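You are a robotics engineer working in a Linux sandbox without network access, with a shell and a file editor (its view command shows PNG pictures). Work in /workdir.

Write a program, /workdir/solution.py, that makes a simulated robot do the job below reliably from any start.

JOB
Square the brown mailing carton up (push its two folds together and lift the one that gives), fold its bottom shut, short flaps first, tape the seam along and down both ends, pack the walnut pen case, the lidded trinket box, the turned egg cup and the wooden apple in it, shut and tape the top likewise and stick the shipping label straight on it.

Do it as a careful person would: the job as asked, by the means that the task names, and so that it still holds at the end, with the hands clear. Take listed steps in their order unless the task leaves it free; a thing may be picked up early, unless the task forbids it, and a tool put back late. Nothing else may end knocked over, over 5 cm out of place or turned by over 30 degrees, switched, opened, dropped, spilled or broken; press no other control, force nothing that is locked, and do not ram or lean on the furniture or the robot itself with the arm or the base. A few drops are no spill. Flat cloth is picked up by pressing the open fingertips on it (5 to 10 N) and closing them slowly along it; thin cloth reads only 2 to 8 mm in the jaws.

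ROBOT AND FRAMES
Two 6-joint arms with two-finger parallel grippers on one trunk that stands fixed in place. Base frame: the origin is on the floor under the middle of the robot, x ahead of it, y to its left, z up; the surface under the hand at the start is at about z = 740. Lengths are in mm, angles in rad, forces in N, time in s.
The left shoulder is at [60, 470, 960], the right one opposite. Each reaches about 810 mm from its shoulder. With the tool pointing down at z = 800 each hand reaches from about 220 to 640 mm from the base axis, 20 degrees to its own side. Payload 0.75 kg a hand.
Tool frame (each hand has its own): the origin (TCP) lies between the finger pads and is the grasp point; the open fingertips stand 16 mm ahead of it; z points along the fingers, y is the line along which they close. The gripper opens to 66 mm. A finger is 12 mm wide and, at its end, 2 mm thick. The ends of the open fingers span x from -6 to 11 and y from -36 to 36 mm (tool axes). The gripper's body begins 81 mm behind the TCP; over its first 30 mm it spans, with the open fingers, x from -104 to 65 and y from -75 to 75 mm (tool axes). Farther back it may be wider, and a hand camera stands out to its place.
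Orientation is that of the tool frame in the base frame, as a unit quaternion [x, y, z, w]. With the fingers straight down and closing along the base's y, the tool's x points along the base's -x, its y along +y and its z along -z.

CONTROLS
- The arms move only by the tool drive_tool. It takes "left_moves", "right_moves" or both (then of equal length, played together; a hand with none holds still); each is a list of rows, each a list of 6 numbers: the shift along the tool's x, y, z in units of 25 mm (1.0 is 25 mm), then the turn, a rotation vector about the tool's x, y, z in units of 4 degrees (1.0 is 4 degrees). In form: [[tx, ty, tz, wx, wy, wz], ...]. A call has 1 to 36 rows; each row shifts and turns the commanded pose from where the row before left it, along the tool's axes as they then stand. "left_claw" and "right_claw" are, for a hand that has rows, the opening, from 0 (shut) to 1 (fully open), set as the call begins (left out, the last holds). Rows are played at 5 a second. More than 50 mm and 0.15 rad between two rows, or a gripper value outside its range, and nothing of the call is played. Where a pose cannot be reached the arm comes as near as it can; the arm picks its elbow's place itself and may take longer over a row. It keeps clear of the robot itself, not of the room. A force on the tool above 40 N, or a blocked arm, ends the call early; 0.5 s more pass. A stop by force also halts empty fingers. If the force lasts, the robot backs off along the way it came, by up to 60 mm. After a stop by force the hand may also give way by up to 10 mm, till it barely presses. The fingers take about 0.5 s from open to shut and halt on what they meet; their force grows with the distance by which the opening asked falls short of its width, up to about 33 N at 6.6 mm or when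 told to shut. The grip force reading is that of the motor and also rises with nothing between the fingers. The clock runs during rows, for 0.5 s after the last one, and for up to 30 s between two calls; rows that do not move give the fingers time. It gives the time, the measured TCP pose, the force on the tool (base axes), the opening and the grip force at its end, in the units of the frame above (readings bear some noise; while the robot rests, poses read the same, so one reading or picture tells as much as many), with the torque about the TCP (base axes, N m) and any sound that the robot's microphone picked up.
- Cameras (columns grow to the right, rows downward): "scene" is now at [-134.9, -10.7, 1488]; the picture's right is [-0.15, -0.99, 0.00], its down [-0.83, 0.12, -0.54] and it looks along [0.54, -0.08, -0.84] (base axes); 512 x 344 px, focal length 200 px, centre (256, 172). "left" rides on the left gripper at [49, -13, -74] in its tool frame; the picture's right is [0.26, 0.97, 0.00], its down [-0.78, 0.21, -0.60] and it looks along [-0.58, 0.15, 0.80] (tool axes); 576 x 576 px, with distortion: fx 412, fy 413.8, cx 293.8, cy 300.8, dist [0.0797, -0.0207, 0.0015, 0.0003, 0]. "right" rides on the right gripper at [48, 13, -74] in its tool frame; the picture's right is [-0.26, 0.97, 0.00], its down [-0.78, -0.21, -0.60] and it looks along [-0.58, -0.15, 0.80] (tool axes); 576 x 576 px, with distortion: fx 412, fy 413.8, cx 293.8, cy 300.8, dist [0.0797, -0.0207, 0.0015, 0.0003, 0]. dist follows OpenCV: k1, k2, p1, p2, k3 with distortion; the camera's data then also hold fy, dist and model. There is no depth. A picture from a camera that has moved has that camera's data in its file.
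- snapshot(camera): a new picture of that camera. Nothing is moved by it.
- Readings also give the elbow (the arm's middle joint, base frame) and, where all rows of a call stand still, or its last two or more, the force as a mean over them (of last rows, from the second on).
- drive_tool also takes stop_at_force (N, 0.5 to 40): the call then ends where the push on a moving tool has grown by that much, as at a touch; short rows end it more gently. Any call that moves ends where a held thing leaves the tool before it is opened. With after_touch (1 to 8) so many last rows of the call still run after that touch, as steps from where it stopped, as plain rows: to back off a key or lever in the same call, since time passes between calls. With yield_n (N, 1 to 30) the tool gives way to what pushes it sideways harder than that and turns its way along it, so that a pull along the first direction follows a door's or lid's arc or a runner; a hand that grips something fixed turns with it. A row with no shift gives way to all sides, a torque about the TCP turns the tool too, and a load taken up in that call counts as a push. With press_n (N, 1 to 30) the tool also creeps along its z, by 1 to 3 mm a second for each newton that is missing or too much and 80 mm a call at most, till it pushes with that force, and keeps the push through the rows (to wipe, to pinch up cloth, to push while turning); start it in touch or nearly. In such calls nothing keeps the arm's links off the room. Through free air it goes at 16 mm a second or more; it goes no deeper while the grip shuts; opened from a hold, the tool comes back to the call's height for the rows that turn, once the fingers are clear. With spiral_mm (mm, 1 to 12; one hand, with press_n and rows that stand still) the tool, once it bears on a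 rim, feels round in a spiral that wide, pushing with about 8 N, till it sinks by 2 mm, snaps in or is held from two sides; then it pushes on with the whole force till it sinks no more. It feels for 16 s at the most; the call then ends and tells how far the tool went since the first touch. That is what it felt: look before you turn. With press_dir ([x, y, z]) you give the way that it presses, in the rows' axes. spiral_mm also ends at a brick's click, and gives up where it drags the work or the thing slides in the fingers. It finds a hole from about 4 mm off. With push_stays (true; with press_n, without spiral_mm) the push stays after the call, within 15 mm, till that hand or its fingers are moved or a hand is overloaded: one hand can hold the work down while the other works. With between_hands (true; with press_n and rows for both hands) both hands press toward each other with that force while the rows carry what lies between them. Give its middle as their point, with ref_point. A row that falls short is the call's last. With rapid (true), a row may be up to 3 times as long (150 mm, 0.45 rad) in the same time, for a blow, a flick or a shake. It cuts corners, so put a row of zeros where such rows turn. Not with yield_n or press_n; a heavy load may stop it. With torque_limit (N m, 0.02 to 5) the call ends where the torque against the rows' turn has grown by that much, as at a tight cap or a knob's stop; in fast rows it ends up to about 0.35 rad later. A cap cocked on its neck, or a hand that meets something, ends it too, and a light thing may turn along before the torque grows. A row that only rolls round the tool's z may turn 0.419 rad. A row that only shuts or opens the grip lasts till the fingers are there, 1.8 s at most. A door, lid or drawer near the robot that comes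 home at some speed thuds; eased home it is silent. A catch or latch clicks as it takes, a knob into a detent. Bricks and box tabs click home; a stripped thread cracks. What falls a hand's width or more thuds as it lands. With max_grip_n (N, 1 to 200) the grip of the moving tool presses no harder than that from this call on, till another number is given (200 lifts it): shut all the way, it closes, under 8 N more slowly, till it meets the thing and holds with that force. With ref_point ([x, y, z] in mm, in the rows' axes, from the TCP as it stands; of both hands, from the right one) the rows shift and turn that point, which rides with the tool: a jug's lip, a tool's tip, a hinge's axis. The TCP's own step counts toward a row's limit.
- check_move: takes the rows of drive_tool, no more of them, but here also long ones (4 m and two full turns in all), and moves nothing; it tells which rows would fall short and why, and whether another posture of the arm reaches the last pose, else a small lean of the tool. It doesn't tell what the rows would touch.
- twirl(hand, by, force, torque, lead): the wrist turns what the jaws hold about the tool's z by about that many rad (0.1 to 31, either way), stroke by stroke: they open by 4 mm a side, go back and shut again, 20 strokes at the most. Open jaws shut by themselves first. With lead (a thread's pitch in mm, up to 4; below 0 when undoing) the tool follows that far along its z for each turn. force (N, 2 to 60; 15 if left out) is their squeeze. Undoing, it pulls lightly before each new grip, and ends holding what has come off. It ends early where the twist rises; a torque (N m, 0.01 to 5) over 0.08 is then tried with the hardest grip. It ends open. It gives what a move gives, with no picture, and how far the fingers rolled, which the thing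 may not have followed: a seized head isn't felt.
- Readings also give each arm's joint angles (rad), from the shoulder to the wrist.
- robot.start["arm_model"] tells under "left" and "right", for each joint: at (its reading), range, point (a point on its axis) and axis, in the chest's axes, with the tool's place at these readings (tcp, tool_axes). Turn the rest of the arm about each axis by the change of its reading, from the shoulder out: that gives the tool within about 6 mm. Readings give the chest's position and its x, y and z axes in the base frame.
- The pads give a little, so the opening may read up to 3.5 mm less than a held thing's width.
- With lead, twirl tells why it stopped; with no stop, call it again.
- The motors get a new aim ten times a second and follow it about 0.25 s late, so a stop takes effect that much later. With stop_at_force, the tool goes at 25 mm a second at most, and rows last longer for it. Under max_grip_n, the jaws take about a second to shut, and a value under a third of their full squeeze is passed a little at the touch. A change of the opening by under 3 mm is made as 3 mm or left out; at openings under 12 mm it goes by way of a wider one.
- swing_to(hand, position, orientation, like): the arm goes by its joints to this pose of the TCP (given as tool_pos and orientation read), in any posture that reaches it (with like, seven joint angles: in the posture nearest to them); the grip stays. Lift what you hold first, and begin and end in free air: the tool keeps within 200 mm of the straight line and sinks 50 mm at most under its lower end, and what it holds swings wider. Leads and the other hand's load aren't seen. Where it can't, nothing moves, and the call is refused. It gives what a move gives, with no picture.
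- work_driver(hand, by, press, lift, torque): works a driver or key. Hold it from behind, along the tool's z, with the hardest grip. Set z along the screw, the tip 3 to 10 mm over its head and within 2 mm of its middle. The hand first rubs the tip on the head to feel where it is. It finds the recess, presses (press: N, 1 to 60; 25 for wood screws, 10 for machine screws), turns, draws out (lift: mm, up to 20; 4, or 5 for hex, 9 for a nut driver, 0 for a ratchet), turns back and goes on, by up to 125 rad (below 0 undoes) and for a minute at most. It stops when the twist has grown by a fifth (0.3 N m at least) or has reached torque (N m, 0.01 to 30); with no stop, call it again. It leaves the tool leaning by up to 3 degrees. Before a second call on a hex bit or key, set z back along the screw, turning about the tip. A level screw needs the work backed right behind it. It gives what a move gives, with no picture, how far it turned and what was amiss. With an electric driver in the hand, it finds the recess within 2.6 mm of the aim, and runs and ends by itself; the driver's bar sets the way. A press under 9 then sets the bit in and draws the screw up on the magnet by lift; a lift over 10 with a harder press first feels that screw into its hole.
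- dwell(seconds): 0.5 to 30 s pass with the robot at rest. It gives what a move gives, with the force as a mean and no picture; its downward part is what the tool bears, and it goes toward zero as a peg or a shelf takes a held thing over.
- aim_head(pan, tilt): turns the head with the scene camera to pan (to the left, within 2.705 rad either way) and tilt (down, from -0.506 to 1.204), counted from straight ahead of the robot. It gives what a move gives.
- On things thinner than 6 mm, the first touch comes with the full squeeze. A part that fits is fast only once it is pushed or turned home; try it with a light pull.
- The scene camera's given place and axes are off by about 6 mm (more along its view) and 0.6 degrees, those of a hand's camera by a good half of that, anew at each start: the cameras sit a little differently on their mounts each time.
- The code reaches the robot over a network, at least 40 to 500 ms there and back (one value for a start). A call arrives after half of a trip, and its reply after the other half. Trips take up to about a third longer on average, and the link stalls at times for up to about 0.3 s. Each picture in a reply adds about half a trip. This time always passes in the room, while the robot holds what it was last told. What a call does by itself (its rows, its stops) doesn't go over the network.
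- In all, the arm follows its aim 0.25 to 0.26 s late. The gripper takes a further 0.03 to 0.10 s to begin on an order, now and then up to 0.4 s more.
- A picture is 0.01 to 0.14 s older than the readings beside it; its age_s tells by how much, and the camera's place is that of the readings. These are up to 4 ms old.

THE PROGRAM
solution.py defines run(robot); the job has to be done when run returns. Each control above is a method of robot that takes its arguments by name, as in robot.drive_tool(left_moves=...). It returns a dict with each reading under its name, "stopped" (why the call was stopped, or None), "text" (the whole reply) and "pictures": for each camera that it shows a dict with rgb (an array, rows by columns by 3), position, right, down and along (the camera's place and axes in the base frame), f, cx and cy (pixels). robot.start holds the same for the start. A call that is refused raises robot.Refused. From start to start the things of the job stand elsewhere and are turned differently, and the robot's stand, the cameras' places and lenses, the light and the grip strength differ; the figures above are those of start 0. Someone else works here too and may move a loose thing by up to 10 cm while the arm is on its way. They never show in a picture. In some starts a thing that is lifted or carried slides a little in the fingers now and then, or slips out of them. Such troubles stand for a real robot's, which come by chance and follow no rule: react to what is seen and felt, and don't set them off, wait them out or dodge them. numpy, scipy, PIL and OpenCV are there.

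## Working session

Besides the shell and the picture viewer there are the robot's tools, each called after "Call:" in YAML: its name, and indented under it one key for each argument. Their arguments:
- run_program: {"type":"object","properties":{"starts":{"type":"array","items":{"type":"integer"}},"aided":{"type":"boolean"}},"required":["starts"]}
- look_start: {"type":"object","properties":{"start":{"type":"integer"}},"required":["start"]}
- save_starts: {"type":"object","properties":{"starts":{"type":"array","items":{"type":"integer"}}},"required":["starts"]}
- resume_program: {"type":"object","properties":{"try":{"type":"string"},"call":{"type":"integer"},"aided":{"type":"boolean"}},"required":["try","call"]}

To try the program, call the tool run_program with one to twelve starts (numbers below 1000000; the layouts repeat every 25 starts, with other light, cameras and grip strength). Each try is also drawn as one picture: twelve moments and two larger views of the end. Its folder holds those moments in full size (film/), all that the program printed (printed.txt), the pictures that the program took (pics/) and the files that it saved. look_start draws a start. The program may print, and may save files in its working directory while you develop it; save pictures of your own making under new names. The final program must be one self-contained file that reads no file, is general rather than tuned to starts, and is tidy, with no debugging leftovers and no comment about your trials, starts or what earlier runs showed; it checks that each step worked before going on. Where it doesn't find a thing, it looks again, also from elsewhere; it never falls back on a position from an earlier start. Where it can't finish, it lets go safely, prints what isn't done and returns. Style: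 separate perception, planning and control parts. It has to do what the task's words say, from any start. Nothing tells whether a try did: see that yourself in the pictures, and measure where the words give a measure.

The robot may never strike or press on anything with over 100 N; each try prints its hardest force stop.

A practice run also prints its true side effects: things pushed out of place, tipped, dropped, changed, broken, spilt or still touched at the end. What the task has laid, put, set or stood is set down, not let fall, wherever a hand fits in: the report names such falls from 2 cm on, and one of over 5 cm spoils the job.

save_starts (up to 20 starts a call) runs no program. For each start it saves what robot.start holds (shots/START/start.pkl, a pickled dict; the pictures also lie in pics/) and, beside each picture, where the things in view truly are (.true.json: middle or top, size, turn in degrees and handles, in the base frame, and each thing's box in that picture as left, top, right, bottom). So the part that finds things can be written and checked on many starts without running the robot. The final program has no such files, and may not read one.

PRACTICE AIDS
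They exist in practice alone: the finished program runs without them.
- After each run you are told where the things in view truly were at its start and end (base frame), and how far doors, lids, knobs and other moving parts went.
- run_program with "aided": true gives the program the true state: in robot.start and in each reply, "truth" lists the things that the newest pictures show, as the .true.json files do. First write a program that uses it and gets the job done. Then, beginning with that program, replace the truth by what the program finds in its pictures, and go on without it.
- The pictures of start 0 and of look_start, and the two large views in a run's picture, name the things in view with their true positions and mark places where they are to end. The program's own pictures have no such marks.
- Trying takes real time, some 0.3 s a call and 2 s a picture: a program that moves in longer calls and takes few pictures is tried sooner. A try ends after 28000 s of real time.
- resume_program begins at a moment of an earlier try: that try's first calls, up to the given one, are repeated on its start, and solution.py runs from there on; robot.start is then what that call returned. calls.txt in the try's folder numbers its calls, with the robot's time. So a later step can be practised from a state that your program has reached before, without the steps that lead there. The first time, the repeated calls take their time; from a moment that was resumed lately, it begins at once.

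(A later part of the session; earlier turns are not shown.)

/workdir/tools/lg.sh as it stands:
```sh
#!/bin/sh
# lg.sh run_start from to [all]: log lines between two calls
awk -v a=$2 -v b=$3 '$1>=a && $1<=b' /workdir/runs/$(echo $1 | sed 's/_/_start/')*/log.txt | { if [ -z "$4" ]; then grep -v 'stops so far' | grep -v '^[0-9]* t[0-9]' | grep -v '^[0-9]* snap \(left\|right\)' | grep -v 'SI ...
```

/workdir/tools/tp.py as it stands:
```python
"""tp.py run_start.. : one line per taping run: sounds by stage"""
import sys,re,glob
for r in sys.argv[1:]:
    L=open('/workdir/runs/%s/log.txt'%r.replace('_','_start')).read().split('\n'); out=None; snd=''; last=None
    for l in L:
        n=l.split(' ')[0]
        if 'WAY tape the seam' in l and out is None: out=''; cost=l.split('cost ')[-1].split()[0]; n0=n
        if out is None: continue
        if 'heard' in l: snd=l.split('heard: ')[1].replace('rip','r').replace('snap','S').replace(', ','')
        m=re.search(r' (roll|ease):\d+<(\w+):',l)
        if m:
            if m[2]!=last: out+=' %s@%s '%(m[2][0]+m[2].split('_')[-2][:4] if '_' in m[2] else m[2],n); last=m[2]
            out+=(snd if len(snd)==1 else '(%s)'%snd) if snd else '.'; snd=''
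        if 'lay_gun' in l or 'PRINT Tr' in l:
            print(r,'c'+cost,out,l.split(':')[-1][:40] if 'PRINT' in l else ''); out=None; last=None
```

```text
truly, parts that move: brown mailing carton back wall turns from 90 (shut) to 0 (open) degrees: 178 at the start, 45 to 178 on the way, 89.5 at the end; brown mailing carton back bottom flap turns from 90 (shut) to 0 (open) degrees: 0 at the start, -0.7 to 90.3 on the way, 90.1 at the end; brown mailing carton front bottom flap turns from 90 (shut) to 0 (open) degrees: 0 at the start, -2.4 to 90.4 on the way, 90.1 at the end; brown mailing carton left wall turns from 90 (shut) to 0 (open) degrees: 2 at the start, 2 to 135 on the way, 90.5 at the end; brown mailing carton left bottom flap turns from 90 (shut) to 0 (open) degrees: 0 at the start, 0 to 94.1 on the way, 89.8 at the end; brown mailing carton back top flap turns from 90 (shut) to 0 (open) degrees: 0 at the start, -122.5 to 3.8 on the way, -66.7 at the end; brown mailing carton front top flap turns from 90 (shut) to 0 (open) degrees: 0 at the start, -106.8 to 4 on the way, -58.3 at the end; brown mailing carton left top flap turns from 90 (shut) to 0 (open) degrees: 0 at the start, 0 to 0 on the way, -0 at the end
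Trouble with the step 'make room': a move was stopped (stopped in row 3 (right hand): the held thing left the tool; the commanded pose is now the measured one).
failed at call 110
Trouble with the step 'pack the apple': a move was stopped (stopped in row 1 (right hand): the held thing left the tool; the commanded pose is now the measured one).
failed at call 693
Trouble with the step 'pack the apple': the apple isn't to be seen.
failed at call 767
Trouble with the step 'pack the apple': the apple isn't to be seen.
failed at call 838
Trouble with the step 'pack the apple': the apple isn't to be seen.
failed at call 909
Trouble with the step 'pack the apple': the apple isn't to be seen.
failed at call 981
Trouble with the step 'pack the apple': the apple isn't to be seen.
failed at call 1051
Not done from pack the apple call 1058

start 65: the program ran to its end; ended at 1945 s after 1057 calls; force stops 2, the hardest at 42 N; side effects: none; picture: runs/079_start65/film.png
truly, at the start (base frame, mm): brown mailing carton middle [389.0, -119.0, 742.0], turned -100.0 degrees; walnut pen case middle [632.0, -67.0, 753.0], turned 45.0 degrees; brown mailing carton inside top [345.0, -112.0, 813.0], turned -100.0 degrees; lidded trinket box middle [305.0, 83.0, 761.0], turned -91.0 degrees; turned egg cup middle [392.0, 207.0, 761.0], turned 84.0 degrees; wooden apple middle [407.0, 108.0, 760.0], turned -54.0 degrees; shipping label middle [584.0, 159.0, 815.0], turned -98.0 degrees; label feeder middle [616.0, 154.0, 777.0], turned -98.0 degrees; brown mailing carton left bottom flap middle [314.0, -71.0, 748.0], turned to 0.0 degrees (shut 90.0, open 0.0); brown mailing carton front bottom flap middle [304.0, -105.0, 742.0], turned to 0.0 degrees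 (shut 90.0, open 0.0); brown mailing carton left wall middle [395.0, -84.0, 748.0], turned to 2.0 degrees (shut 90.0, open 0.0); brown mailing carton back bottom flap middle [280.0, -242.0, 751.0], turned to 0.0 degrees (shut 90.0, open 0.0); brown mailing carton back wall middle [365.0, -257.0, 751.0], turned to 178.0 degrees (shut 90.0, open 0.0); brown mailing carton left top flap middle [476.0, -98.0, 748.0], turned to 0.0 degrees (shut 90.0, open 0.0); brown mailing carton front top flap middle [474.0, -134.0, 742.0], turned to 0.0 degrees (shut 90.0, open 0.0); brown mailing carton back top flap middle [451.0, -272.0, 751.0], turned to 0.0 degrees (shut 90.0, open 0.0)
truly, at the end (base frame, mm): brown mailing carton middle [442.0, -39.0, 792.0], turned -49.0 degrees; shipping label middle [412.0, -61.0, 845.0], turned -138.0 degrees
truly, parts that move: brown mailing carton left bottom flap turns from 90 (shut) to 0 (open) degrees: 0 at the start, 0 to 93.6 on the way, 89.7 at the end; brown mailing carton front bottom flap turns from 90 (shut) to 0 (open) degrees: 0 at the start, -0.6 to 90.3 on the way, 89.9 at the end; brown mailing carton left wall turns from 90 (shut) to 0 (open) degrees: 2 at the start, 2 to 135 on the way, 89.9 at the end; brown mailing carton back bottom flap turns from 90 (shut) to 0 (open) degrees: 0 at the start, 0 to 90.3 on the way, 90.1 at the end; brown mailing carton back wall turns from 90 (shut) to 0 (open) degrees: 178 at the start, 45 to 178 on the way, 90.1 at the end; brown mailing carton left top flap turns from 90 (shut) to 0 (open) degrees: 0 at the start, 0 to 98.4 on the way, 89.9 at the end; brown mailing carton front top flap turns from 90 (shut) to 0 (open) degrees: 0 at the start, -116.3 to 90.3 on the way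, 90.2 at the end; brown mailing carton back top flap turns from 90 (shut) to 0 (open) degrees: 0 at the start, -122.2 to 90.3 on the way, 90.2 at the end
Trouble with the step 'square the carton up': a move was stopped (stopped in row 3 (right hand): the force on the tool passed its limit at 42 N (the readings are from after the stop); the commanded pose is now the measured one).
failed at call 178
Trouble with the step 'square the carton up': a move was stopped (stopped in row 1 (right hand): the force on the tool passed its limit at 40 N (the readings are from after the stop); the commanded pose is now the measured one).
failed at call 211
Trouble with the step 'pack the trinket box': a move was stopped (stopped in row 3 (right hand): the held thing left the tool; the commanded pose is now the measured one).
failed at call 639
ended at call 1057
```

```bash
cd /workdir
W=200 tools/lg.sh 079_53 60 125; echo; W=200 tools/lg.sh 079_61 100 125; echo;  W=200 tools/lg.sh 079_61 675 700
```

```text
68 snap scene bbf=0 btf=0 bw=178 rbf=-0
69 HELD (([-6.9, -0. , 5.7]), ([-0. , -5.3, -0. ])) 6.0s
72 snap scene bbf=0 btf=0 bw=178 rbf=-0
73 HELD (([-0.2, 0. , -0.2]), ([-0. , -0.5, -0. ])) 6.0s
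78 MOVING None 0.0s
78 MOVING [('left', 25, ([458.8, 152.6]), 0), ('left', 14, ([500., 160.]), 0)] 0.2s
83 SIGHT apple left True [453.2 153. ] 0 err [-2.9 0.2] 0.0 age 0 0.0s
83 MOVING [('left', 28, ([453.2, 153. ]), 0), ('left', 23, ([480., 190.]), 0)] 0.3s
90 SIGHT apple left True [362.9 109.5] 0 err [-5.4 -0.8] 0.0 age 0 0.1s
90 PRINT Trouble with the step 'make room': the apple has been moved.
90 at attempt:3132 > make_room:3073 > clear:2438 > <genexpr>:2438 > put_aside:2419 > <genexpr>:2419 > move_item:2312 > close_in:2244
90 PRINT failed at call 90
97 snap scene 
99 TRACK track_lean:2521<make_room:3068 [ 397.5 -169.3 745.9] yaw -61.0 lean 2.0 [0. 0. 0. 0.] err [ 1.2 0.6 -0.3] spread 0.0 yaw -0.3 0.2s
100 snap scene 
100 WORKPLACE ([(([ 383.1, -102.6]), -87)], ['trinket box', 'apple', 'egg cup']) 2.8s
100 MOVING [('right', 12, ([369.9, 109.4]), 20), ('right', 17, ([ 260., -395.]), 20)] 0.0s
104 SIGHT apple right True [367. 110.5] 0 err [-1.3 0.2] 0.0 age 0 0.0s
104 MOVING [('right', 13, ([367. , 110.5]), 20), ('right', 19, ([ 260., -395.]), 20)] 0.1s
109 SIGHT apple right True [366.1 110.5] 0 err [-2.2 0.2] 0.0 age 0 0.1s
114 STOP stopped in row 9 (right hand): the held thing left the tool; the commanded pose is now the measured one
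114 PRINT Trouble with the step 'make room': a move was stopped (stopped in row 9 (right hand): the held thing left the tool; the commanded pose is now the measured one).
114 at attempt:3132 > make_room:3073 > clear:2438 > <genexpr>:2438 > put_aside:2419 > <genexpr>:2419 > move_item:2315 > put_down:2320 > begin:2111 > go:2106 > travel:1953 > follow:1938
114 PRINT failed at call 114
122 snap scene 
124 TRACK track_lean:2521<make_room:3068 [ 397.4 -169.3 745.9] yaw -61.0 lean 2.0 [0. 0. 0. 0.] err [ 1.1 0.6 -0.3] spread 0.0 yaw -0.3 0.2s
125 snap scene 
125 SIGHT apple None False [ 451.2 -119.4] 99 0.1s

100 SIGHT trinket box right True [422. -99.7] 0 err [0. 1.4] 0.0 age 0 0.0s
100 MOVING [('right', 34, ([422. , -99.7]), 0), ('right', 15, ([ 280., -650.]), 0)] 0.0s
107 SIGHT trinket box right True [422.2 -99.5] 0 err [0.2 1.6] 0.0 age 0 0.0s
110 STOP stopped in row 3 (right hand): the held thing left the tool; the commanded pose is now the measured one
110 PRINT Trouble with the step 'make room': a move was stopped (stopped in row 3 (right hand): the held thing left the tool; the commanded pose is now the measured one).
110 at attempt:3132 > make_room:3073 > clear:2438 > <genexpr>:2438 > put_aside:2419 > <genexpr>:2419 > move_item:2314 > move:1974 > follow:1938
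110 PRINT failed at call 110
118 snap scene bbf=0
120 TRACK track_lean:2521<make_room:3068 [ 429.9 -357.4 745.9] yaw -70.4 lean 2.0 [0. 0. 0. 0.] err [-0.3 -0.2 -0.3] spread 0.0 yaw 0.1 0.2s
121 snap scene bbf=0
121 WORKPLACE ([(([ 413.7, -289.6]), -80), (([ 402., -200.]), -80)], ['egg cup', 'trinket box']) 3.7s
121 MOVING [('right', 45, ([430.2, -81.7]), 0), ('right', 16, ([ 280., -650.]), 0)] 0.0s
125 SIGHT trinket box right True [427.7 -81.4] 0 err [-1.1 0.6] 0.0 age 0 0.0s
125 MOVING [('right', 46, ([427.7, -81.4]), 0), ('right', 16, ([ 280., -650.]), 0)] 0.0s

675 GONE False
675 STEP 12 pack the apple t1278
677 snap scene 
679 TRACK fetch:2457<pack:2483 [388.6 -81.8 792.2] yaw -47.6 lean 90.0 [-67. 0. -58. 0.] err [1.2 0.5 0.2] spread 0.0 yaw -0.2 0.2s
680 snap scene 
680 MOVING [('right', 17, ([ 282.3, -488.4]), 14), ('right', 7, ([359. , -62.8]), 14)] 0.1s
682 SIGHT apple right True [ 278.9 -484.4] 15 err [-2.6 2.1] 0.0 age 0 0.0s
682 MOVING [('right', 14, ([ 278.9, -484.4]), 14), ('right', 7, ([359. , -62.8]), 14)] 0.1s
688 SIGHT apple right True [ 279.4 -484.5] 15 err [-2.1 2. ] 0.0 age 0 0.1s
693 STOP stopped in row 1 (right hand): the held thing left the tool; the commanded pose is now the measured one
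693 PRINT Trouble with the step 'pack the apple': a move was stopped (stopped in row 1 (right hand): the held thing left the tool; the commanded pose is now the measured one).
693 at attempt:3132 > <lambda>:3048 > pack:2483 > fetch:2459 > move_item:2315 > put_down:2320 > begin:2111 > go:2106 > travel:1953 > follow:1938
693 PRINT failed at call 693
```

View /workdir/runs/079_start53/film.png

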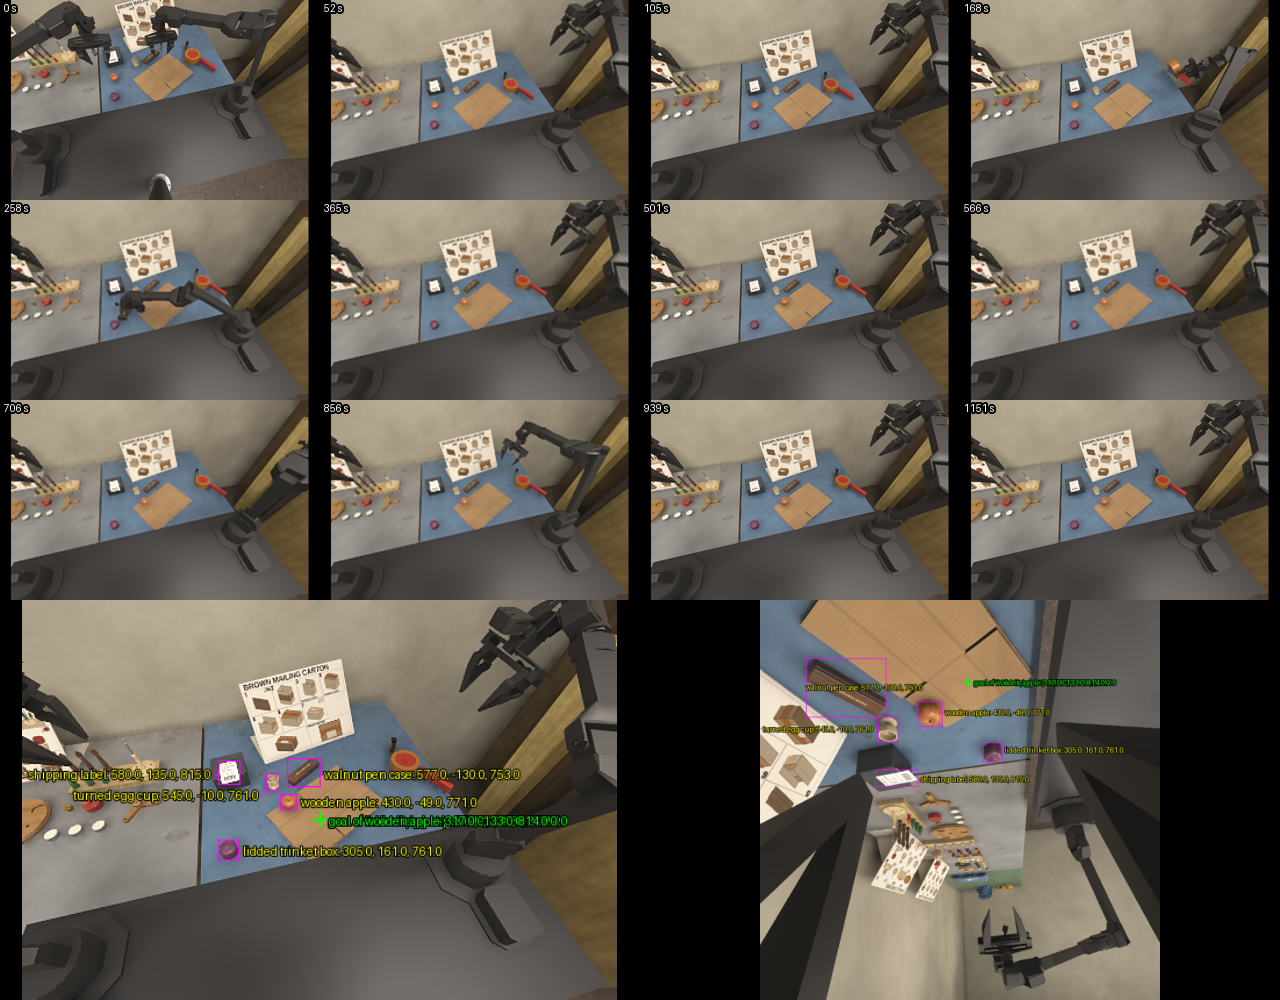

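```bash
cd /workdir && ls -ld --time-style=full-iso runs/079_* | awk '{print $6,$7,$9}'; ls -l --time-style=full-iso runs/079_start65/film.png; cat tools/build.sh; cat tools/go.sh; cat tools/lg.sh tools/mv.sh
```

```text
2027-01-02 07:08:26.942084057 runs/079_start50
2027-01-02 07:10:33.434089392 runs/079_start51
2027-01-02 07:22:36.078119872 runs/079_start52
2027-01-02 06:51:55.358042234 runs/079_start53
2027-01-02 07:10:35.106089463 runs/079_start55
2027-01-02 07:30:39.398140258 runs/079_start56
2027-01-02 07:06:30.942079165 runs/079_start58
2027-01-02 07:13:11.766096071 runs/079_start59
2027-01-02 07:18:43.658110069 runs/079_start60
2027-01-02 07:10:58.182090436 runs/079_start61
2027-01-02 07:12:55.946095403 runs/079_start65
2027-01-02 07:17:02.406105799 runs/079_start72
-rw-r--r-- 1 agent agent 1204603 1970-01-01 00:00:00.000000000 +0000 runs/079_start65/film.png
#!/bin/sh
# tools/build.sh [experiment]  -> solution.py
cd /workdir
if [ -n "$1" ]; then cat src/*.py ex/dev.py "$@" > solution.py; else cat src/*.py > solution.py; fi
python3 -m py_compile solution.py
#!/bin/sh
# tools/go.sh "python for DEV" : builds solution.py with the harness
cd /workdir; cat src/*.py ex/dev.py > solution.py; echo "DEV.update($1)" >> solution.py; [ -n "$2" ] && cat $2 >> solution.py; python3 -m py_compile solution.py
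#!/bin/sh
# lg.sh run_start from to [all]: log lines between two calls
awk -v a=$2 -v b=$3 '$1>=a && $1<=b' /workdir/runs/$(echo $1 | sed 's/_/_start/')*/log.txt | { if [ -z "$4" ]; then grep -v 'stops so far' | grep -v '^[0-9]* t[0-9]' | grep -v '^[0-9]* snap \(left\|right\)' | grep -v 'SIGHT .* None True'; else grep -- "$4"; fi; } | sed 's/array//g; s/  */ /g' | cut -c1-${W:-200}
#!/bin/sh
# mv.sh run_start from to: all log lines, compact
awk -v a=$2 -v b=$3 '$1>=a && $1<=b' /workdir/runs/$(echo $1 | sed 's/_/_start/')*/log.txt | grep -v 'stops so far' | grep -v '^[0-9]* snap \(left\|right\)' | sed -E 's/<[a-z_]+:[0-9]+//; s/ t[0-9]+ / /; s/array//g; s/ +/ /g; s/\[ /[/g; s/ \]/]/g; s/ push \[-?0. -?0. -?0.\]//g; s/(-?[0-9]+)\.[0-9]?/\1/g; s/ \|/|/g' | cut -c1-${W:-190}
```

```bash
cd /workdir && tools/mv.sh 079_61 686 696; tools/mv.sh 079_53 110 116; W=220 tools/lg.sh 079_72 765 870 | grep -v "snap\| at "
```

```text
686 settle:2023| r [285 -503 810] lag [-2 2 -0] F [0 -1 -2] gap 65
687 settle:2023| r [282 -500 809] lag [0 -0 -0] F [4 -1 -2] gap 65
688 SIGHT apple right True [279 -484] 15 err [-2 2] 0 age 0 0s
689 arrive:2029| r [280 -489 764] lag [-0 -0 1] F [1 -1 2] gap 65
690 settle:2023| r [280 -488 765] lag [0 -0 0] F [2 -1 -3] gap 65
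691 claw:2035| r [279 -488 765] lag [0 -1 0] F [1 0 1] gap 52
692 move_item:2314| r [283 -490 810] lag [-2 0 0] F [0 -1 -4] gap 53
693 STOP stopped in row 1 (right hand): the held thing left the tool; the commanded pose is now the measured one
693 begin:2111| r [283 -490 814] lag [0 0 0] F [1 0 -2] gap 0
693 PRINT Trouble with the step 'pack the apple': a move was stopped (stopped in row 1 (right hand): the held thing left the tool; the commanded pose is now the measured one).
693 at attempt:3132 > <lambda>:3048 > pack:2483 > fetch:2459 > move_item:2315 > put_down:2320 > begin:2111 > go:2106 > travel:1953 > follow:1938
693 PRINT failed at call 693
694 release:2376| r [284 -490 815] lag [-0 0 -0] F [0 0 -3] gap 0
695 claw:2035| r [284 -490 815] lag [-1 0 -0] F [0 0 -2] gap 0
696 release:2384| r [289 -506 900] lag [-2 2 -3] F [1 -1 -3] gap 0
110 arrive:2029| r [365 103 761] lag [-0 1 3] F [-4 -8 1] gap 65
111 settle:2023| r [365 104 765] lag [0 -0 -0] F [2 3 -2] gap 65
112 claw:2035| r [365 105 769] lag [-0 -1 -4] F [0 -2 -1] gap 52
113 move_item:2314| r [366 104 808] lag [-0 -0 2] F [0 0 -3] gap 52
114 STOP stopped in row 9 (right hand): the held thing left the tool; the commanded pose is now the measured one
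114 begin:2111| r [450 -122 815] lag [0 0 0] F [0 1 -1] gap 0
114 PRINT Trouble with the step 'make room': a move was stopped (stopped in row 9 (right hand): the held thing left the tool; the commanded pose is now the measured one).
114 at attempt:3132 > make_room:3073 > clear:2438 > <genexpr>:2438 > put_aside:2419 > <genexpr>:2419 > move_item:2315 > put_down:2320 > begin:2111 > go:2106 > travel:1953 > follow:1938
114 PRINT failed at call 114
115 release:2376| r [451 -122 816] lag [-0 -0 -0] F [1 1 -1] gap 0
116 claw:2035| r [451 -121 817] lag [-0 -0 -1] F [2 1 -2] gap 0
767 SIGHT pen case right True [ 295.9 -514.6] 170 err [-7.8 1. ] -0.4 age 0 0.0s
767 MOVING [('right', 14, ([ 295.9, -514.6]), 8), ('right', 1, ([382.3, -93.4]), 8)] 0.0s
772 SIGHT pen case right True [ 295. -513.1] 170 err [-8.7 2.5] -0.1 age 0 0.0s
780 STOP stopped in row 14 (right hand): the held thing left the tool; the commanded pose is now the measured one
780 PRINT Trouble with the step 'pack the pen case': a move was stopped (stopped in row 14 (right hand): the held thing left the tool; the commanded pose is now the measured one).
790 TRACK fetch:2457<pack:2483 [388.7 -86.4 792.2] yaw -49.1 lean 90.0 [-67. 0. -56. 0.] err [1.2 0.1 0.2] spread 0.0 yaw -1.1 0.2s
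791 MOVING None 0.0s
791 MOVING [('right', 11, ([ 366. , -290.2]), 40), ('right', 12, ([ 360., -320.]), 40)] 0.1s
795 SIGHT pen case right True [ 367.2 -293.1] -143 err [-6.5 -4.5] -0.8 age 0 0.0s
795 MOVING [('right', 12, ([ 367.2, -293.1]), 10), ('right', 16, ([ 400., -320.]), 10)] 0.1s
802 SIGHT pen case right True [ 373.3 -288.9] -143 err [-0.4 -0.3] -0.8 age 0 0.0s
802 PRINT Trouble with the step 'pack the pen case': the pen case has been moved.
812 TRACK fetch:2457<pack:2483 [389.1 -87. 792.2] yaw -48.9 lean 90.0 [-67. 0. -56. 0.] err [ 1.5 -0.3 0.2] spread 0.0 yaw -0.9 0.2s
813 MOVING None 0.0s
813 MOVING [('right', 12, ([ 365.8, -290.2]), 40), ('right', 12, ([ 360., -320.]), 40)] 0.1s
818 SIGHT pen case right True [ 367.6 -292.8] -143 err [-6.1 -4.2] -0.8 age 0 0.0s
818 MOVING [('right', 11, ([ 367.6, -292.8]), 10), ('right', 15, ([ 400., -320.]), 10)] 0.1s
827 SIGHT pen case right True [ 373.3 -288.7] -143 err [-0.4 -0.1] -0.8 age 0 0.0s
827 PRINT Trouble with the step 'pack the pen case': the pen case has been moved.
837 TRACK fetch:2457<pack:2483 [389. -87.1 792.2] yaw -48.9 lean 90.0 [-67. 0. -56. 0.] err [ 1.4 -0.4 0.2] spread 0.0 yaw -0.9 0.2s
838 MOVING None 0.0s
838 MOVING [('right', 12, ([ 365.8, -290. ]), 40), ('right', 12, ([ 360., -320.]), 40)] 0.1s
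843 SIGHT pen case right True [ 367.5 -292.9] -143 err [-6.2 -4.3] -0.8 age 0 0.0s
843 MOVING [('right', 11, ([ 367.5, -292.9]), 10), ('right', 15, ([ 400., -320.]), 10)] 0.1s
849 SIGHT pen case right True [ 373.4 -288.7] -143 err [-0.3 -0.2] -0.8 age 0 0.0s
849 PRINT Trouble with the step 'pack the pen case': the pen case has been moved.
859 TRACK fetch:2457<pack:2483 [388.9 -86.9 792.2] yaw -48.9 lean 90.0 [-67. 0. -56. 0.] err [ 1.3 -0.2 0.2] spread 0.0 yaw -0.9 0.2s
860 MOVING None 0.0s
860 MOVING [('right', 12, ([ 365.5, -290.1]), 40), ('right', 12, ([ 360., -320.]), 40)] 0.1s
864 SIGHT pen case right True [ 366.6 -293.1] -143 err [-7.1 -4.5] -0.8 age 0 0.0s
864 MOVING [('right', 12, ([ 366.6, -293.1]), 40), ('right', 20, ([ 380., -320.]), 40)] 0.1s
```

```bash
cd /workdir && python3 tools/tp.py 079_72 | cut -c1-400; tools/mv.sh 079_72 1225 1304 | grep -v "SIGHT\| at " | cut -c1-170
```

```text
079_72 c0  ufar@572 ...r...r ofar@580 r.......r aalon@593 r..rrrrr onear@601 r..... dnear@607 ..r... cut@613 .....S 
079_72 c36  ufar@1212 ...r...r ofar@1220 ..r...... aalon@1233 r.rrrrrr onear@1241 ..... dnear@1246 ..... cut@1251 ...............  the blade doesn't cut the tape.
1225 roll:2836| r [443 -157 866] lag [1 -1 3] F [4 1 -6] push [-1 -1 1] gap 21
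1226 roll:2836| r [446 -158 866] lag [-1 -0 -0] F [4 2 -6] push [-0 -1 2] gap 21
1227 roll:2836| r [445 -163 854] lag [-1 4 2] F [0 0 3] push [-1 -2 -4] gap 21
1228 roll:2836| r [444 -160 854] lag [-2 4 2] F [2 0 4] push [-1 -0 -8] gap 21
1229 along_seam:2876| l [333 -29 891] lag [1 -0 0] F [0 -1 -2] gap 33
1229 WAY hold the carton room 52 cost 0 left
1230 begin:2111| l [387 3 883] lag [-1 0 -0] F [-5 4 1] gap 39
1231 along_seam:2879| l [387 5 857] lag [-0 -1 0] F [0 1 2] gap 39
1232 along_seam:2880| l [387 5 856] lag [-0 -1 1] F [-3 3 17] push [-0 -0 -18] gap 39
1233 TEXT heard: rip
1233 roll:2836| r [438 -154 854] lag [1 0 1] F [3 2 2] push [-0 0 -9] gap 21
1234 roll:2836| r [435 -151 855] lag [2 0 1] F [-1 -3 4] push [0 0 -9] gap 21
1235 TEXT heard: rip
1235 roll:2836| r [428 -142 855] lag [-0 1 1] F [-1 -3 2] push [1 1 -9] gap 21
1236 TEXT heard: rip
1236 roll:2836| r [410 -118 855] lag [-1 -0 0] F [-1 -3 3] push [1 1 -9] gap 21
1237 TEXT heard: rip
1237 roll:2836| r [387 -92 855] lag [-0 -1 0] F [0 -3 3] push [0 1 -9] gap 21
1238 TEXT heard: rip
1238 roll:2836| r [368 -72 855] lag [-3 1 -0] F [0 -3 5] push [0 0 -9] gap 21
1239 TEXT heard: rip
1239 roll:2836| r [343 -48 855] lag [0 1 0] F [0 -4 5] push [-0 0 -9] gap 21
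1240 TEXT heard: rip
1240 roll:2836| r [318 -23 854] lag [2 0 1] F [0 -4 3] push [-0 0 -9] gap 22
1241 roll:2836| r [314 -13 853] lag [-2 0 1] F [0 -4 1] push [0 1 -5] gap 22
1242 roll:2836| r [298 -3 842] lag [9 -5 12] F [0 -4 -3] push [0 1 -5] gap 21
1243 ease:2843| r [293 7 834] lag [0 -0 2] F [0 -5 -2] push [0 0 0] gap 21
1244 roll:2836| r [294 5 833] lag [0 0 1] F [-1 5 -8] push [0 0 0] gap 21
1245 roll:2836| r [305 0 834] lag [-8 3 -1] F [0 6 -8] push [2 -1 0] gap 22
1246 roll:2836| r [305 -6 832] lag [-4 5 -0] F [-2 7 -8] push [2 -4 0] gap 22
1247 roll:2836| r [307 -5 829] lag [-6 5 -0] F [-3 6 -7] push [2 -4 0] gap 22
1248 roll:2836| r [309 -9 822] lag [-8 8 0] F [-3 7 -6] push [2 -6 0] gap 23
1249 roll:2836| r [314 -13 821] lag [-13 12 -2] F [-3 7 -7] push [3 -7 0] gap 24
1250 roll:2836| r [314 -14 824] lag [-14 15 3] F [-1 -2 -4] push [3 -7 0] gap 24
1251 roll:2836| r [310 -11 833] lag [-10 12 1] F [0 4 -6] push [-0 -5 1] gap 24
1252 roll:2836| r [312 -10 835] lag [-12 10 -2] F [0 4 -6] push [-0 -5 1] gap 24
1253 roll:2836| r [309 -12 830] lag [-9 12 -0] F [0 5 -7] push [-0 -5 1] gap 24
1254 roll:2836| r [312 -13 824] lag [-12 13 1] F [0 5 -7] push [-0 -5 0] gap 24
1255 roll:2836| r [312 -12 822] lag [-12 12 -0] F [0 5 -7] push [-0 -5 1] gap 24
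1256 roll:2836| r [312 -11 833] lag [-12 11 -3] F [1 -3 -3] push [0 -6 1] gap 24
1257 roll:2836| r [313 -16 841] lag [-13 16 0] F [-1 5 -6] push [0 -6 0] gap 24
1258 roll:2836| r [316 -16 837] lag [-16 16 0] F [0 5 -6] push [0 -6 0] gap 24
1259 roll:2836| r [315 -17 833] lag [-15 17 0] F [0 5 -6] push [0 -6 0] gap 24
1260 roll:2836| r [314 -17 831] lag [-14 18 -0] F [-1 5 -7] push [0 -6 1] gap 24
1261 roll:2836| r [312 -12 839] lag [-12 12 0] F [0 -3 -2] push [1 -6 0] gap 24
1262 roll:2836| r [315 -15 854] lag [-15 15 -1] F [-2 6 -6] push [1 -7 1] gap 24
1263 roll:2836| r [317 -18 852] lag [-17 18 -2] F [0 5 -6] push [0 -7 0] gap 24
1264 roll:2836| r [319 -18 845] lag [-19 19 0] F [-1 5 -6] push [1 -7 -0] gap 24
1265 roll:2836| r [320 -20 843] lag [-20 20 0] F [0 5 -7] push [0 -7 0] gap 24
1266 TEXT heard: snap
1266 cut:2916| r [261 41 805] lag [1 -0 0] F [0 -5 -3] gap 24
1266 PRINT Trouble with the step 'tape the top': the blade doesn't cut the tape.
1267 release:2376| r [224 85 987] lag [-0 -1 0] F [0 -3 -3] gap 24
1268 snap scene btf=90 bw=89 ftf=90 ltf=90 lw=91 rtf=90 rw=91
1269 HELD None 8s
1271 lay_gun:2356| r [408 -644 897] lag [0 -2 -0] F [0 0 -3] gap 22
1272 settle:2023| r [410 -647 896] lag [-1 0 0] F [-3 2 -4] gap 21
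1273 settle:2023| r [409 -647 897] lag [-0 0 0] F [-2 3 -4] gap 21
1274 snap scene btf=90 bw=89 ftf=90 ltf=90 lw=91
1275 HELD (([-5, 0 , 6]), ([-0, -8, -0])) 7s
1276 lay_gun:2356| r [391 -648 908] lag [-1 -0 0] F [3 -4 -6] gap 21
1277 settle:2023| r [390 -649 908] lag [-0 -0 -0] F [2 -2 -6] gap 21
1278 snap scene btf=90 bw=89 ftf=90 ltf=90 lw=91
1279 HELD (([-0, 0 , -0]), ([-0 , -1, -0])) 6s
1280 lay_gun:2360| r [434 -626 806] lag [-3 0 -3] F [4 -2 -4] gap 22
1281 lay_gun:2362| r [430 -624 774] lag [-1 1 -1] F [3 -2 -4] gap 22
1282 lay_gun:2364| r [429 -624 773] lag [-1 1 -1] F [4 -3 -4] gap 22
1283 claw:2035| r [429 -624 773] lag [-1 1 -1] F [0 0 0] gap 49
1284 lay_gun:2366| r [438 -642 878] lag [-2 -1 -0] F [0 0 -2] gap 49
1285 park:2130| r [613 -704 1124] lag [-0 0 -2] F [2 -1 -1] gap 49
1287 park:2130| r [313 -470 1186] lag [-0 0 -2] F [1 0 -2] gap 49
1289 release:2376| l [387 4 857] lag [-1 -1 0] F [0 1 5] gap 39
1290 claw:2035| l [387 4 857] lag [-1 -1 0] F [1 0 5] gap 39
1291 release:2384| l [413 26 931] lag [-1 0 0] F [0 -1 -3] gap 39
1292 park:2130| l [330 324 1189] lag [1 1 -1] F [2 0 1] gap 39
1293 claw:2035| l [330 325 1189] lag [2 -0 -1] F [1 -1 1] gap 65
1295 snap scene 
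1296 snap scene 
1298 TRACK FAILED pin_flap:2722
1298 PRINT Trouble with the step 'tape the top': the carton isn't as it should be.
1301 snap scene 
1302 snap scene 
1304 TRACK FAILED pin_flap:2722
1304 PRINT Trouble with the step 'tape the top': the carton isn't as it should be.
```

View /workdir/runs/079_start72/film.png

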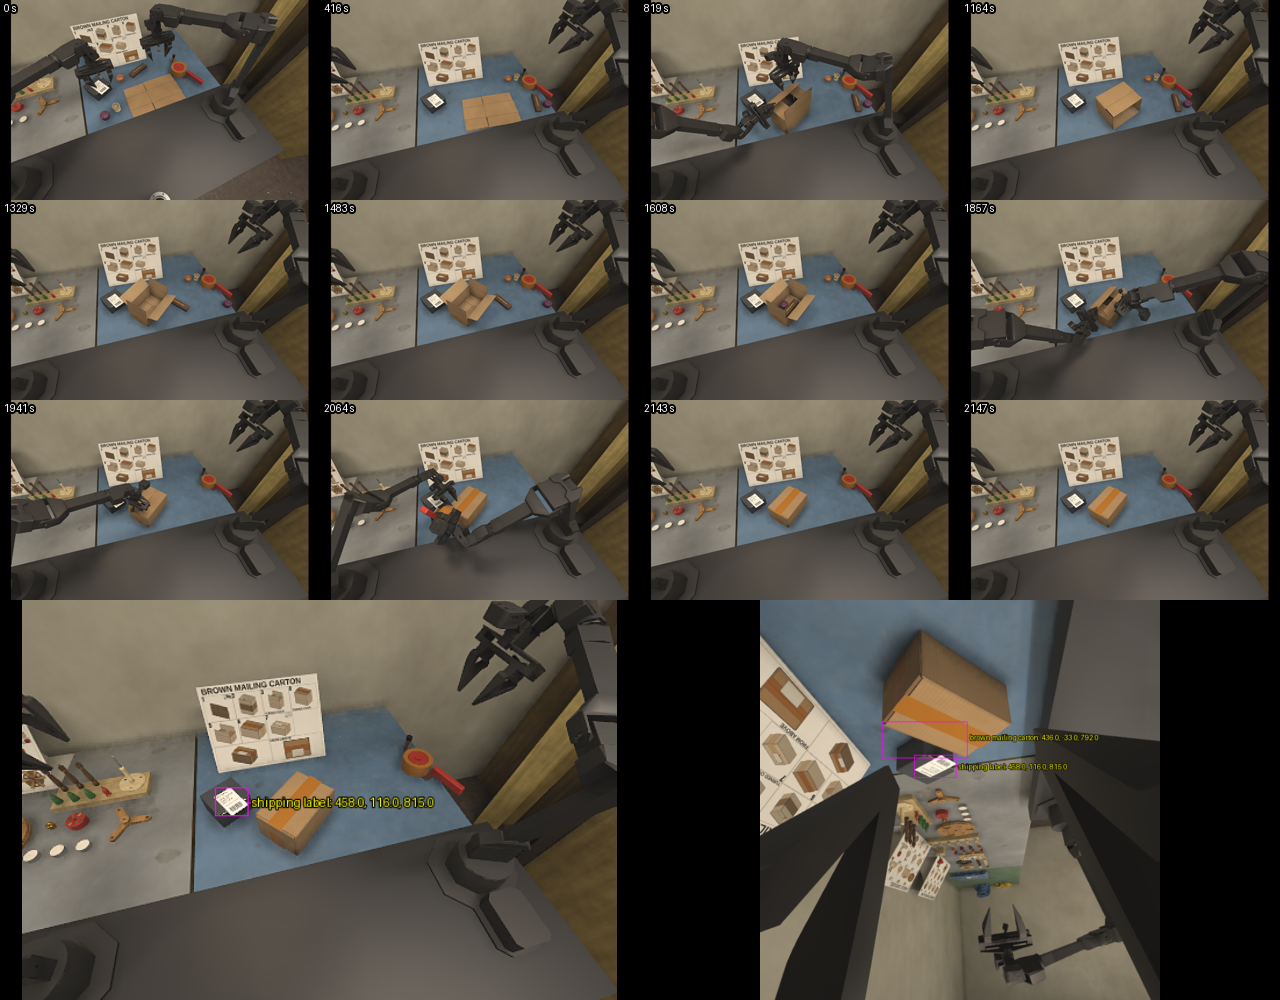

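```bash
cd /workdir && tools/mv.sh 079_52 186 204 | grep -v "SIGHT\| at " | cut -c1-190; echo; tools/mv.sh 079_65 166 179 | grep -v "SIGHT\| at " | cut -c1-190; echo; tools/mv.sh 079_65 203 212 | grep -v "SIGHT\| at " | cut -c1-190; echo;  tools/mv.sh 079_72 100 106 | cut -c1-190; echo;  tools/mv.sh 079_72 410 421 | cut -c1-190
```

```text
186 TRACK track_lean:2521 [384 -206 745] yaw -96 lean 2 [0 0 0 0] err [2 -1 -0] spread 0 yaw 0 0s
186 WAY stop the left fold room 17 cost 0 left
186 WAY lift the right fold room 33 cost 0 right
186 WAY stop the left fold room 17 cost 0 left
186 WAY lift the right fold room 33 cost 0 right
187 begin:2111| l [375 1 823] lag [0 -2 -0] F [-2 3 1] gap 0
188 begin:2111| r [351 -391 827] lag [1 -1 0] F [1 0 3] gap 66
189 snap scene bbf=0 btf=0 bw=178 fbf=0 ftf=0 lbf=0 ltf=0 lw=2
191 TRACK open_out:2534 [382 -204 745] yaw -96 lean 2 [0 0 0 0] err [1 1 -0] spread 0 yaw 0 0s
191 WAY stop the left fold room 17 cost 0 left
191 WAY lift the right fold room 33 cost 0 right
192 begin:2111| l [374 3 823] lag [-0 -2 -0] F [3 -4 -2] gap 0
193 begin:2111| r [349 -391 825] lag [1 0 1] F [0 -1 -1] gap 66
194 open_out:2555| l [373 -7 768] lag [-1 -1 -0] F [-2 2 2] gap 0| r [349 -388 772] lag [2 -2 -0] F [1 1 2] gap 66
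195 settle:2023| l [372 -8 766] lag [0 -0 1] F [1 0 0] gap 0| r [353 -390 771] lag [-1 -1 -0] F [-2 0 0] gap 66
196 settle:2023| r [351 -391 771] lag [0 0 -0] F [2 0 -2] gap 66
197 settle:2023| l [372 -9 767] lag [0 0 0] F [-3 2 1] gap 0
198 open_out:2557| l [372 -10 756] lag [0 1 -1] F [-4 3 2] gap 0| r [349 -390 759] lag [2 -0 -0] F [0 0 1] gap 66
199 open_out:2558| l [372 -14 755] lag [-0 -0 -0] F [-4 4 1] gap 0| r [351 -389 758] lag [1 3 -1] F [-13 -6 18] gap 63
200 settle:2023| r [351 -389 758] lag [0 3 -1] F [-16 -10 25] gap 63
201 settle:2023| r [353 -389 758] lag [-1 3 -0] F [-14 -11 24] gap 63
202 settle:2023| r [353 -389 758] lag [-1 3 -0] F [-17 -13 28] gap 63
203 settle:2023| r [354 -388 758] lag [0 0 0] F [0 1 -1] gap 66
204 release:2376| r [353 -390 758] lag [0 1 0] F [0 0 -1] gap 66

166 settle:2023| l [371 26 824] lag [-2 0 -1] F [1 0 -2] gap 0
167 begin:2111| r [330 -364 829] lag [-1 0 -2] F [-2 -1 -2] gap 65
168 open_out:2555| l [368 16 769] lag [0 0 -1] F [-2 3 1] gap 0| r [328 -361 772] lag [-0 -3 -0] F [1 1 2] gap 65
169 settle:2023| l [369 16 767] lag [-0 0 0] F [-3 3 2] gap 0| r [329 -363 771] lag [-0 -1 -0] F [0 0 1] gap 65
170 settle:2023| r [328 -365 771] lag [-0 0 0] F [3 1 -2] gap 65
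171 open_out:2557| l [369 15 755] lag [-1 1 -0] F [-2 3 1] gap 0| r [327 -365 759] lag [0 1 -0] F [2 0 2] gap 65
172 open_out:2558| l [370 10 755] lag [-2 0 -0] F [-3 2 2] gap 0| r [328 -362 758] lag [0 3 -0] F [-7 -6 12] gap 65
173 settle:2023| r [329 -362 758] lag [-0 3 -0] F [-13 -9 19] gap 64
174 settle:2023| r [329 -362 758] lag [-0 3 -0] F [-14 -13 20] gap 64
175 settle:2023| r [329 -363 758] lag [-0 3 -0] F [-14 -13 22] gap 64
176 settle:2023| r [329 -363 758] lag [-0 3 -0] F [-18 -17 29] gap 64
177 open_out:2560| l [369 10 753] lag [-2 0 1] F [-2 3 10] push [-0 -0 -8] gap 0
178 raise_fold:2541| l [369 9 753] lag [0 0 0] F [-2 2 3] gap 0| r [329 -362 758] lag [0 0 0] F [-6 -2 12] gap 65
179 release:2376| r [329 -362 758] lag [0 0 0] F [-3 -1 9] gap 65

203 open_out:2555| l [367 17 765] lag [0 -0 2] F [-2 3 1] gap 0| r [325 -364 766] lag [2 0 4] F [1 1 2] gap 65
204 settle:2023| l [370 15 768] lag [-2 1 -0] F [-1 0 -3] gap 0| r [329 -365 770] lag [-1 1 0] F [-1 0 -3] gap 65
205 settle:2023| l [368 16 767] lag [-0 -0 0] F [3 -3 -4] gap 0| r [328 -366 771] lag [-0 1 -0] F [2 1 -3] gap 65
206 settle:2023| r [327 -364 771] lag [0 0 -0] F [4 1 -2] gap 65
207 open_out:2557| l [367 18 754] lag [0 -1 0] F [-3 3 4] gap 0| r [325 -362 758] lag [2 -1 1] F [1 0 1] gap 65
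208 open_out:2558| l [370 13 754] lag [-2 -2 0] F [-3 4 3] gap 0| r [326 -361 758] lag [2 1 -0] F [-10 -6 13] gap 65
209 settle:2023| r [327 -361 758] lag [1 1 -0] F [-13 -8 21] gap 64
210 settle:2023| r [327 -361 758] lag [1 1 -0] F [-16 -10 26] gap 63
211 settle:2023| r [327 -361 758] lag [0 0 0] F [-6 -2 12] gap 65
212 release:2376| r [326 -361 758] lag [0 -0 -0] F [-5 -2 9] gap 65

100 settle:2023| r [564 -162 866] lag [-0 -0 5] F [2 0 2] gap 57
101 settle:2023| r [562 -161 872] lag [1 -0 -0] F [7 5 0] gap 57
102 close_in:2239| r [561 -159 813] lag [2 -2 -1] F [1 0 1] gap 57
103 settle:2023| r [561 -162 810] lag [2 -0 2] F [-2 -1 0] gap 57
104 settle:2023| r [564 -162 812] lag [-1 0 -0] F [-5 -4 1] gap 57
105 settle:2023| r [561 -166 804] lag [2 3 8] F [0 1 0] gap 57
105 PRINT Trouble with the step 'make room': a hand is held up.
105 at attempt:3132 > make_room:3073 > clear:2438 > <genexpr>:2438 > put_aside:2419 > <genexpr>:2419 > move_item:2312 > close_in:2240 > settle:2012
105 PRINT failed at call 105
106 release:2376| r [560 -167 804] lag [3 4 7] F [-1 -1 0] gap 57

410 trace:2004| r [346 -84 918] lag [2 -0 0] F [1 -1 4] push [-0 1 -5] gap 66
411 trace:2004| r [345 -84 911] lag [2 -0 2] F [0 -2 4] push [-0 1 -5] gap 66
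412 trace:2004| r [345 -84 910] lag [2 -0 1] F [-1 -1 4] push [0 2 -3] gap 66
413 trace:2004| r [346 -84 910] lag [2 -1 1] F [0 0 3] push [1 2 -2] gap 66
414 fold_flaps:2690| l [245 18 990] lag [0 -1 6] F [0 -4 0] gap 0
415 snap scene bbf=-1 btf=1 bw=91 fbf=-1 ftf=2 lbf=92 lw=89 rbf=103 rw=89
415 TRACK fold_flaps:2693 [342 -70 861] yaw -48 lean 89 [1 98 9 98] err [-7 -0 0] spread 2 yaw -1 0s
415 WAY pinch the long flap room 29 cost 0 left
416 begin:2111| l [296 73 969] lag [0 -0 2] F [0 -1 2] gap 36
417 arrive:2029| l [330 43 969] lag [-3 -3 3] F [-4 8 2] gap 36
418 settle:2023| l [330 41 968] lag [-3 -2 3] F [-2 5 -1] gap 36
419 settle:2023| l [329 41 969] lag [-2 -1 3] F [0 3 -5] gap 36
420 settle:2023| l [319 33 976] lag [7 5 -3] F [0 0 -2] gap 36
420 PRINT Trouble with the step 'fold the bottom shut': a hand is held up.
420 at attempt:3132 > <lambda>:3043 > fold_flaps:2695 > arrive:2032 > settle:2012
420 PRINT failed at call 420
421 release:2376| r [352 -88 909] lag [-3 3 2] F [3 -1 4] gap 65
```

```bash
cd /workdir && W=200 tools/lg.sh 079_56 1110 1300 | grep -v "snap\|SIGHT\|TEXT\|WAY\|TRACK"; tools/mv.sh 079_56 1270 1281 | cut -c1-170; echo; W=200 tools/lg.sh 079_52 415 440 | grep -v "snap\|SIGHT\|TEXT\|WAY\|TRACK";  W=200 tools/lg.sh 079_60 545 560 | grep SIGHT; grep -h GONE runs/079_*/log.txt | awk '{print $3}' | sort | uniq -c; python3 tools/tp.py 079_52 079_56 079_60 | cut -c1-200
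```

```text
1120 GONE False
1130 HELD (([6.3, 0. , 9.7]), ([0. , 4.7, 0. ])) 0.5s
1130 PRINT Trouble with the step 'tape the top': the tape gun has slid in the fingers.
1130 at attempt:3132 > <lambda>:3051 > tape:3106 > __init__:2796
1130 PRINT failed at call 1130
1133 HELD (([0.4, 0. , 0.6]), ([-0. , -0.1, -0. ])) 0.5s
1140 HELD (([-1.4, 0. , 0.9]), ([0., 2., 0.])) 7.5s
1201 GONE False
1209 HELD (([ 6.1, 0. , 10.3]), ([-0., 6., -0.])) 0.4s
1209 PRINT Trouble with the step 'tape the top': the tape gun has slid in the fingers.
1209 at attempt:3132 > <lambda>:3051 > tape:3106 > __init__:2796
1209 PRINT failed at call 1209
1212 HELD (([0.9, 0. , 0.1]), ([ 0., -0., 0.])) 0.4s
1213 STOP stopped in row 23 (right hand): the held thing left the tool; the commanded pose is now the measured one
1213 PRINT Trouble with the step 'let go': a move was stopped (stopped in row 23 (right hand): the held thing left the tool; the commanded pose is now the measured one).
1213 at attempt:3132 > <lambda>:3117 > release:2387 > lay_gun:2356 > go:2106 > travel:1953 > follow:1938
1280 PRINT Trouble with the step 'tape the top': a hand is held up.
1280 at attempt:3132 > <lambda>:3051 > tape:3106 > __init__:2791 > begin:2112 > settle:2012
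1280 PRINT failed at call 1280
1283 HELD (([ 76.6, 0. , -11.9]), ([-0. , 7.7, 0. ])) 6.5s
1287 HELD None 6.4s
1270 SIGHT tape gun right True [502 -486] -59 err [-1 0] 0 age 0 0s
1271 begin:2111| r [433 -474 874] lag [2 -0 0] F [1 0 0] gap 49
1272 close_in:2239| r [455 -464 812] lag [-0 0 0] F [-3 0 2] gap 49
1273 SIGHT tape gun right True [501 -487] -60 err [-2 -0] 0 age 0 0s
1274 arrive:2029| r [463 -459 770] lag [-0 -0 -1] F [-2 0 1] gap 49
1275 settle:2023| r [463 -459 768] lag [-0 -0 0] F [-2 0 2] gap 49
1276 claw:2035| r [463 -458 768] lag [-1 -0 0] F [-4 0 3] gap 23
1277 take_gun:2349| r [445 -467 879] lag [0 1 1] F [0 0 -8] gap 21
1277 WAY tape the seam room 17 cost 36 right
1278 begin:2111| r [572 -252 976] lag [-9 17 -13] F [1 -3 6] gap 22
1279 settle:2023| r [573 -251 975] lag [-10 16 -13] F [6 -6 12] gap 21
1280 settle:2023| r [573 -251 975] lag [-10 17 -12] F [8 -7 17] gap 22
1280 PRINT Trouble with the step 'tape the top': a hand is held up.
1280 at attempt:3132 > <lambda>:3051 > tape:3106 > __init__:2791 > begin:2112 > settle:2012
1280 PRINT failed at call 1280
1281 release:2376| r [573 -251 975] lag [-10 16 -12] F [8 -6 16] gap 22

420 GONE False
429 HELD (([ 4.3, -0. , 14.9]), ([-0. , 3.3, 0. ])) 0.4s
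429 PRINT Trouble with the step 'tape the bottom': the tape gun has slid in the fingers.
429 at attempt:3132 > <lambda>:3044 > tape:3106 > __init__:2796
429 PRINT failed at call 429
432 HELD (([ 1.9, 0. , -0.7]), ([-0. , 0.2, 0. ])) 0.4s
436 HELD None 6.8s
549 SIGHT pen case right True [ 425.3 -317. ] -157 err [-1.3 -1. ] 0.4 age 0 0.0s
556 SIGHT pen case right True [ 521.9 -318.3] -160 err [ 3.3 -3. ] -0.9 age 0 0.2s
     72 False
      1 True
079_52 c0   the tape gun has slid in the fingers.
079_52 c0  ufar@507 ...r...r ofar@515 r.......r aalon@529 ..rrrrrr onear@537 ..... dnear@542 rr..r. cut@548 ..S 
079_52 c36  ufar@1017 ...r...r ofar@1025 ........r aalon@1038 ...rrrrr onear@1046 ..... dnear@1051 .... cut@1055 ........S 
079_52 c36  ufar@1231 ...r...r ofar@1239 r......rr aalon@1252 ...rrrrr onear@1260 r..... dnear@1266 ..... cut@1271 .....S 
079_56 c0  ufar@377 ....r..r ofar@385 .......r. aalon@398 r..rrrrr onear@406 r...r dnear@411 r...r. cut@417 ..S 
079_56 c36  ufar@903 ...r...r ofar@911 ..r....r. aalon@924 r.rrrrrr onear@932 ....r dnear@937 ..... cut@942 ..........S 
079_56 c36   the tape gun has slid in the fingers.
079_56 c36   the tape gun has slid in the fingers.
079_56 c36   a hand is held up.
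079_56 c36  ufar@1359 ...r...r ofar@1367 r......r. aalon@1381 r.rrrrrr onear@1389 ..... dnear@1394 ..r. cut@1398 .....S 
079_60 c0  ufar@343 ...r...r ofar@351 r.......r...... aalon@371 rrrrrrrr onear@379 r....r dnear@385 r...r cut@390 .S 
079_60 c36  ufar@842 ...r...r ofar@850 r......r. aalon@863 r..rrrrr onear@871 ..... dnear@876 .... cut@880 ........S 
079_60 c36  ufar@1065 ...r...r ofar@1073 .r.....r. aalon@1086 r.r.rrrr onear@1094 r..... dnear@1100 .... cut@1104 ..........S 
```

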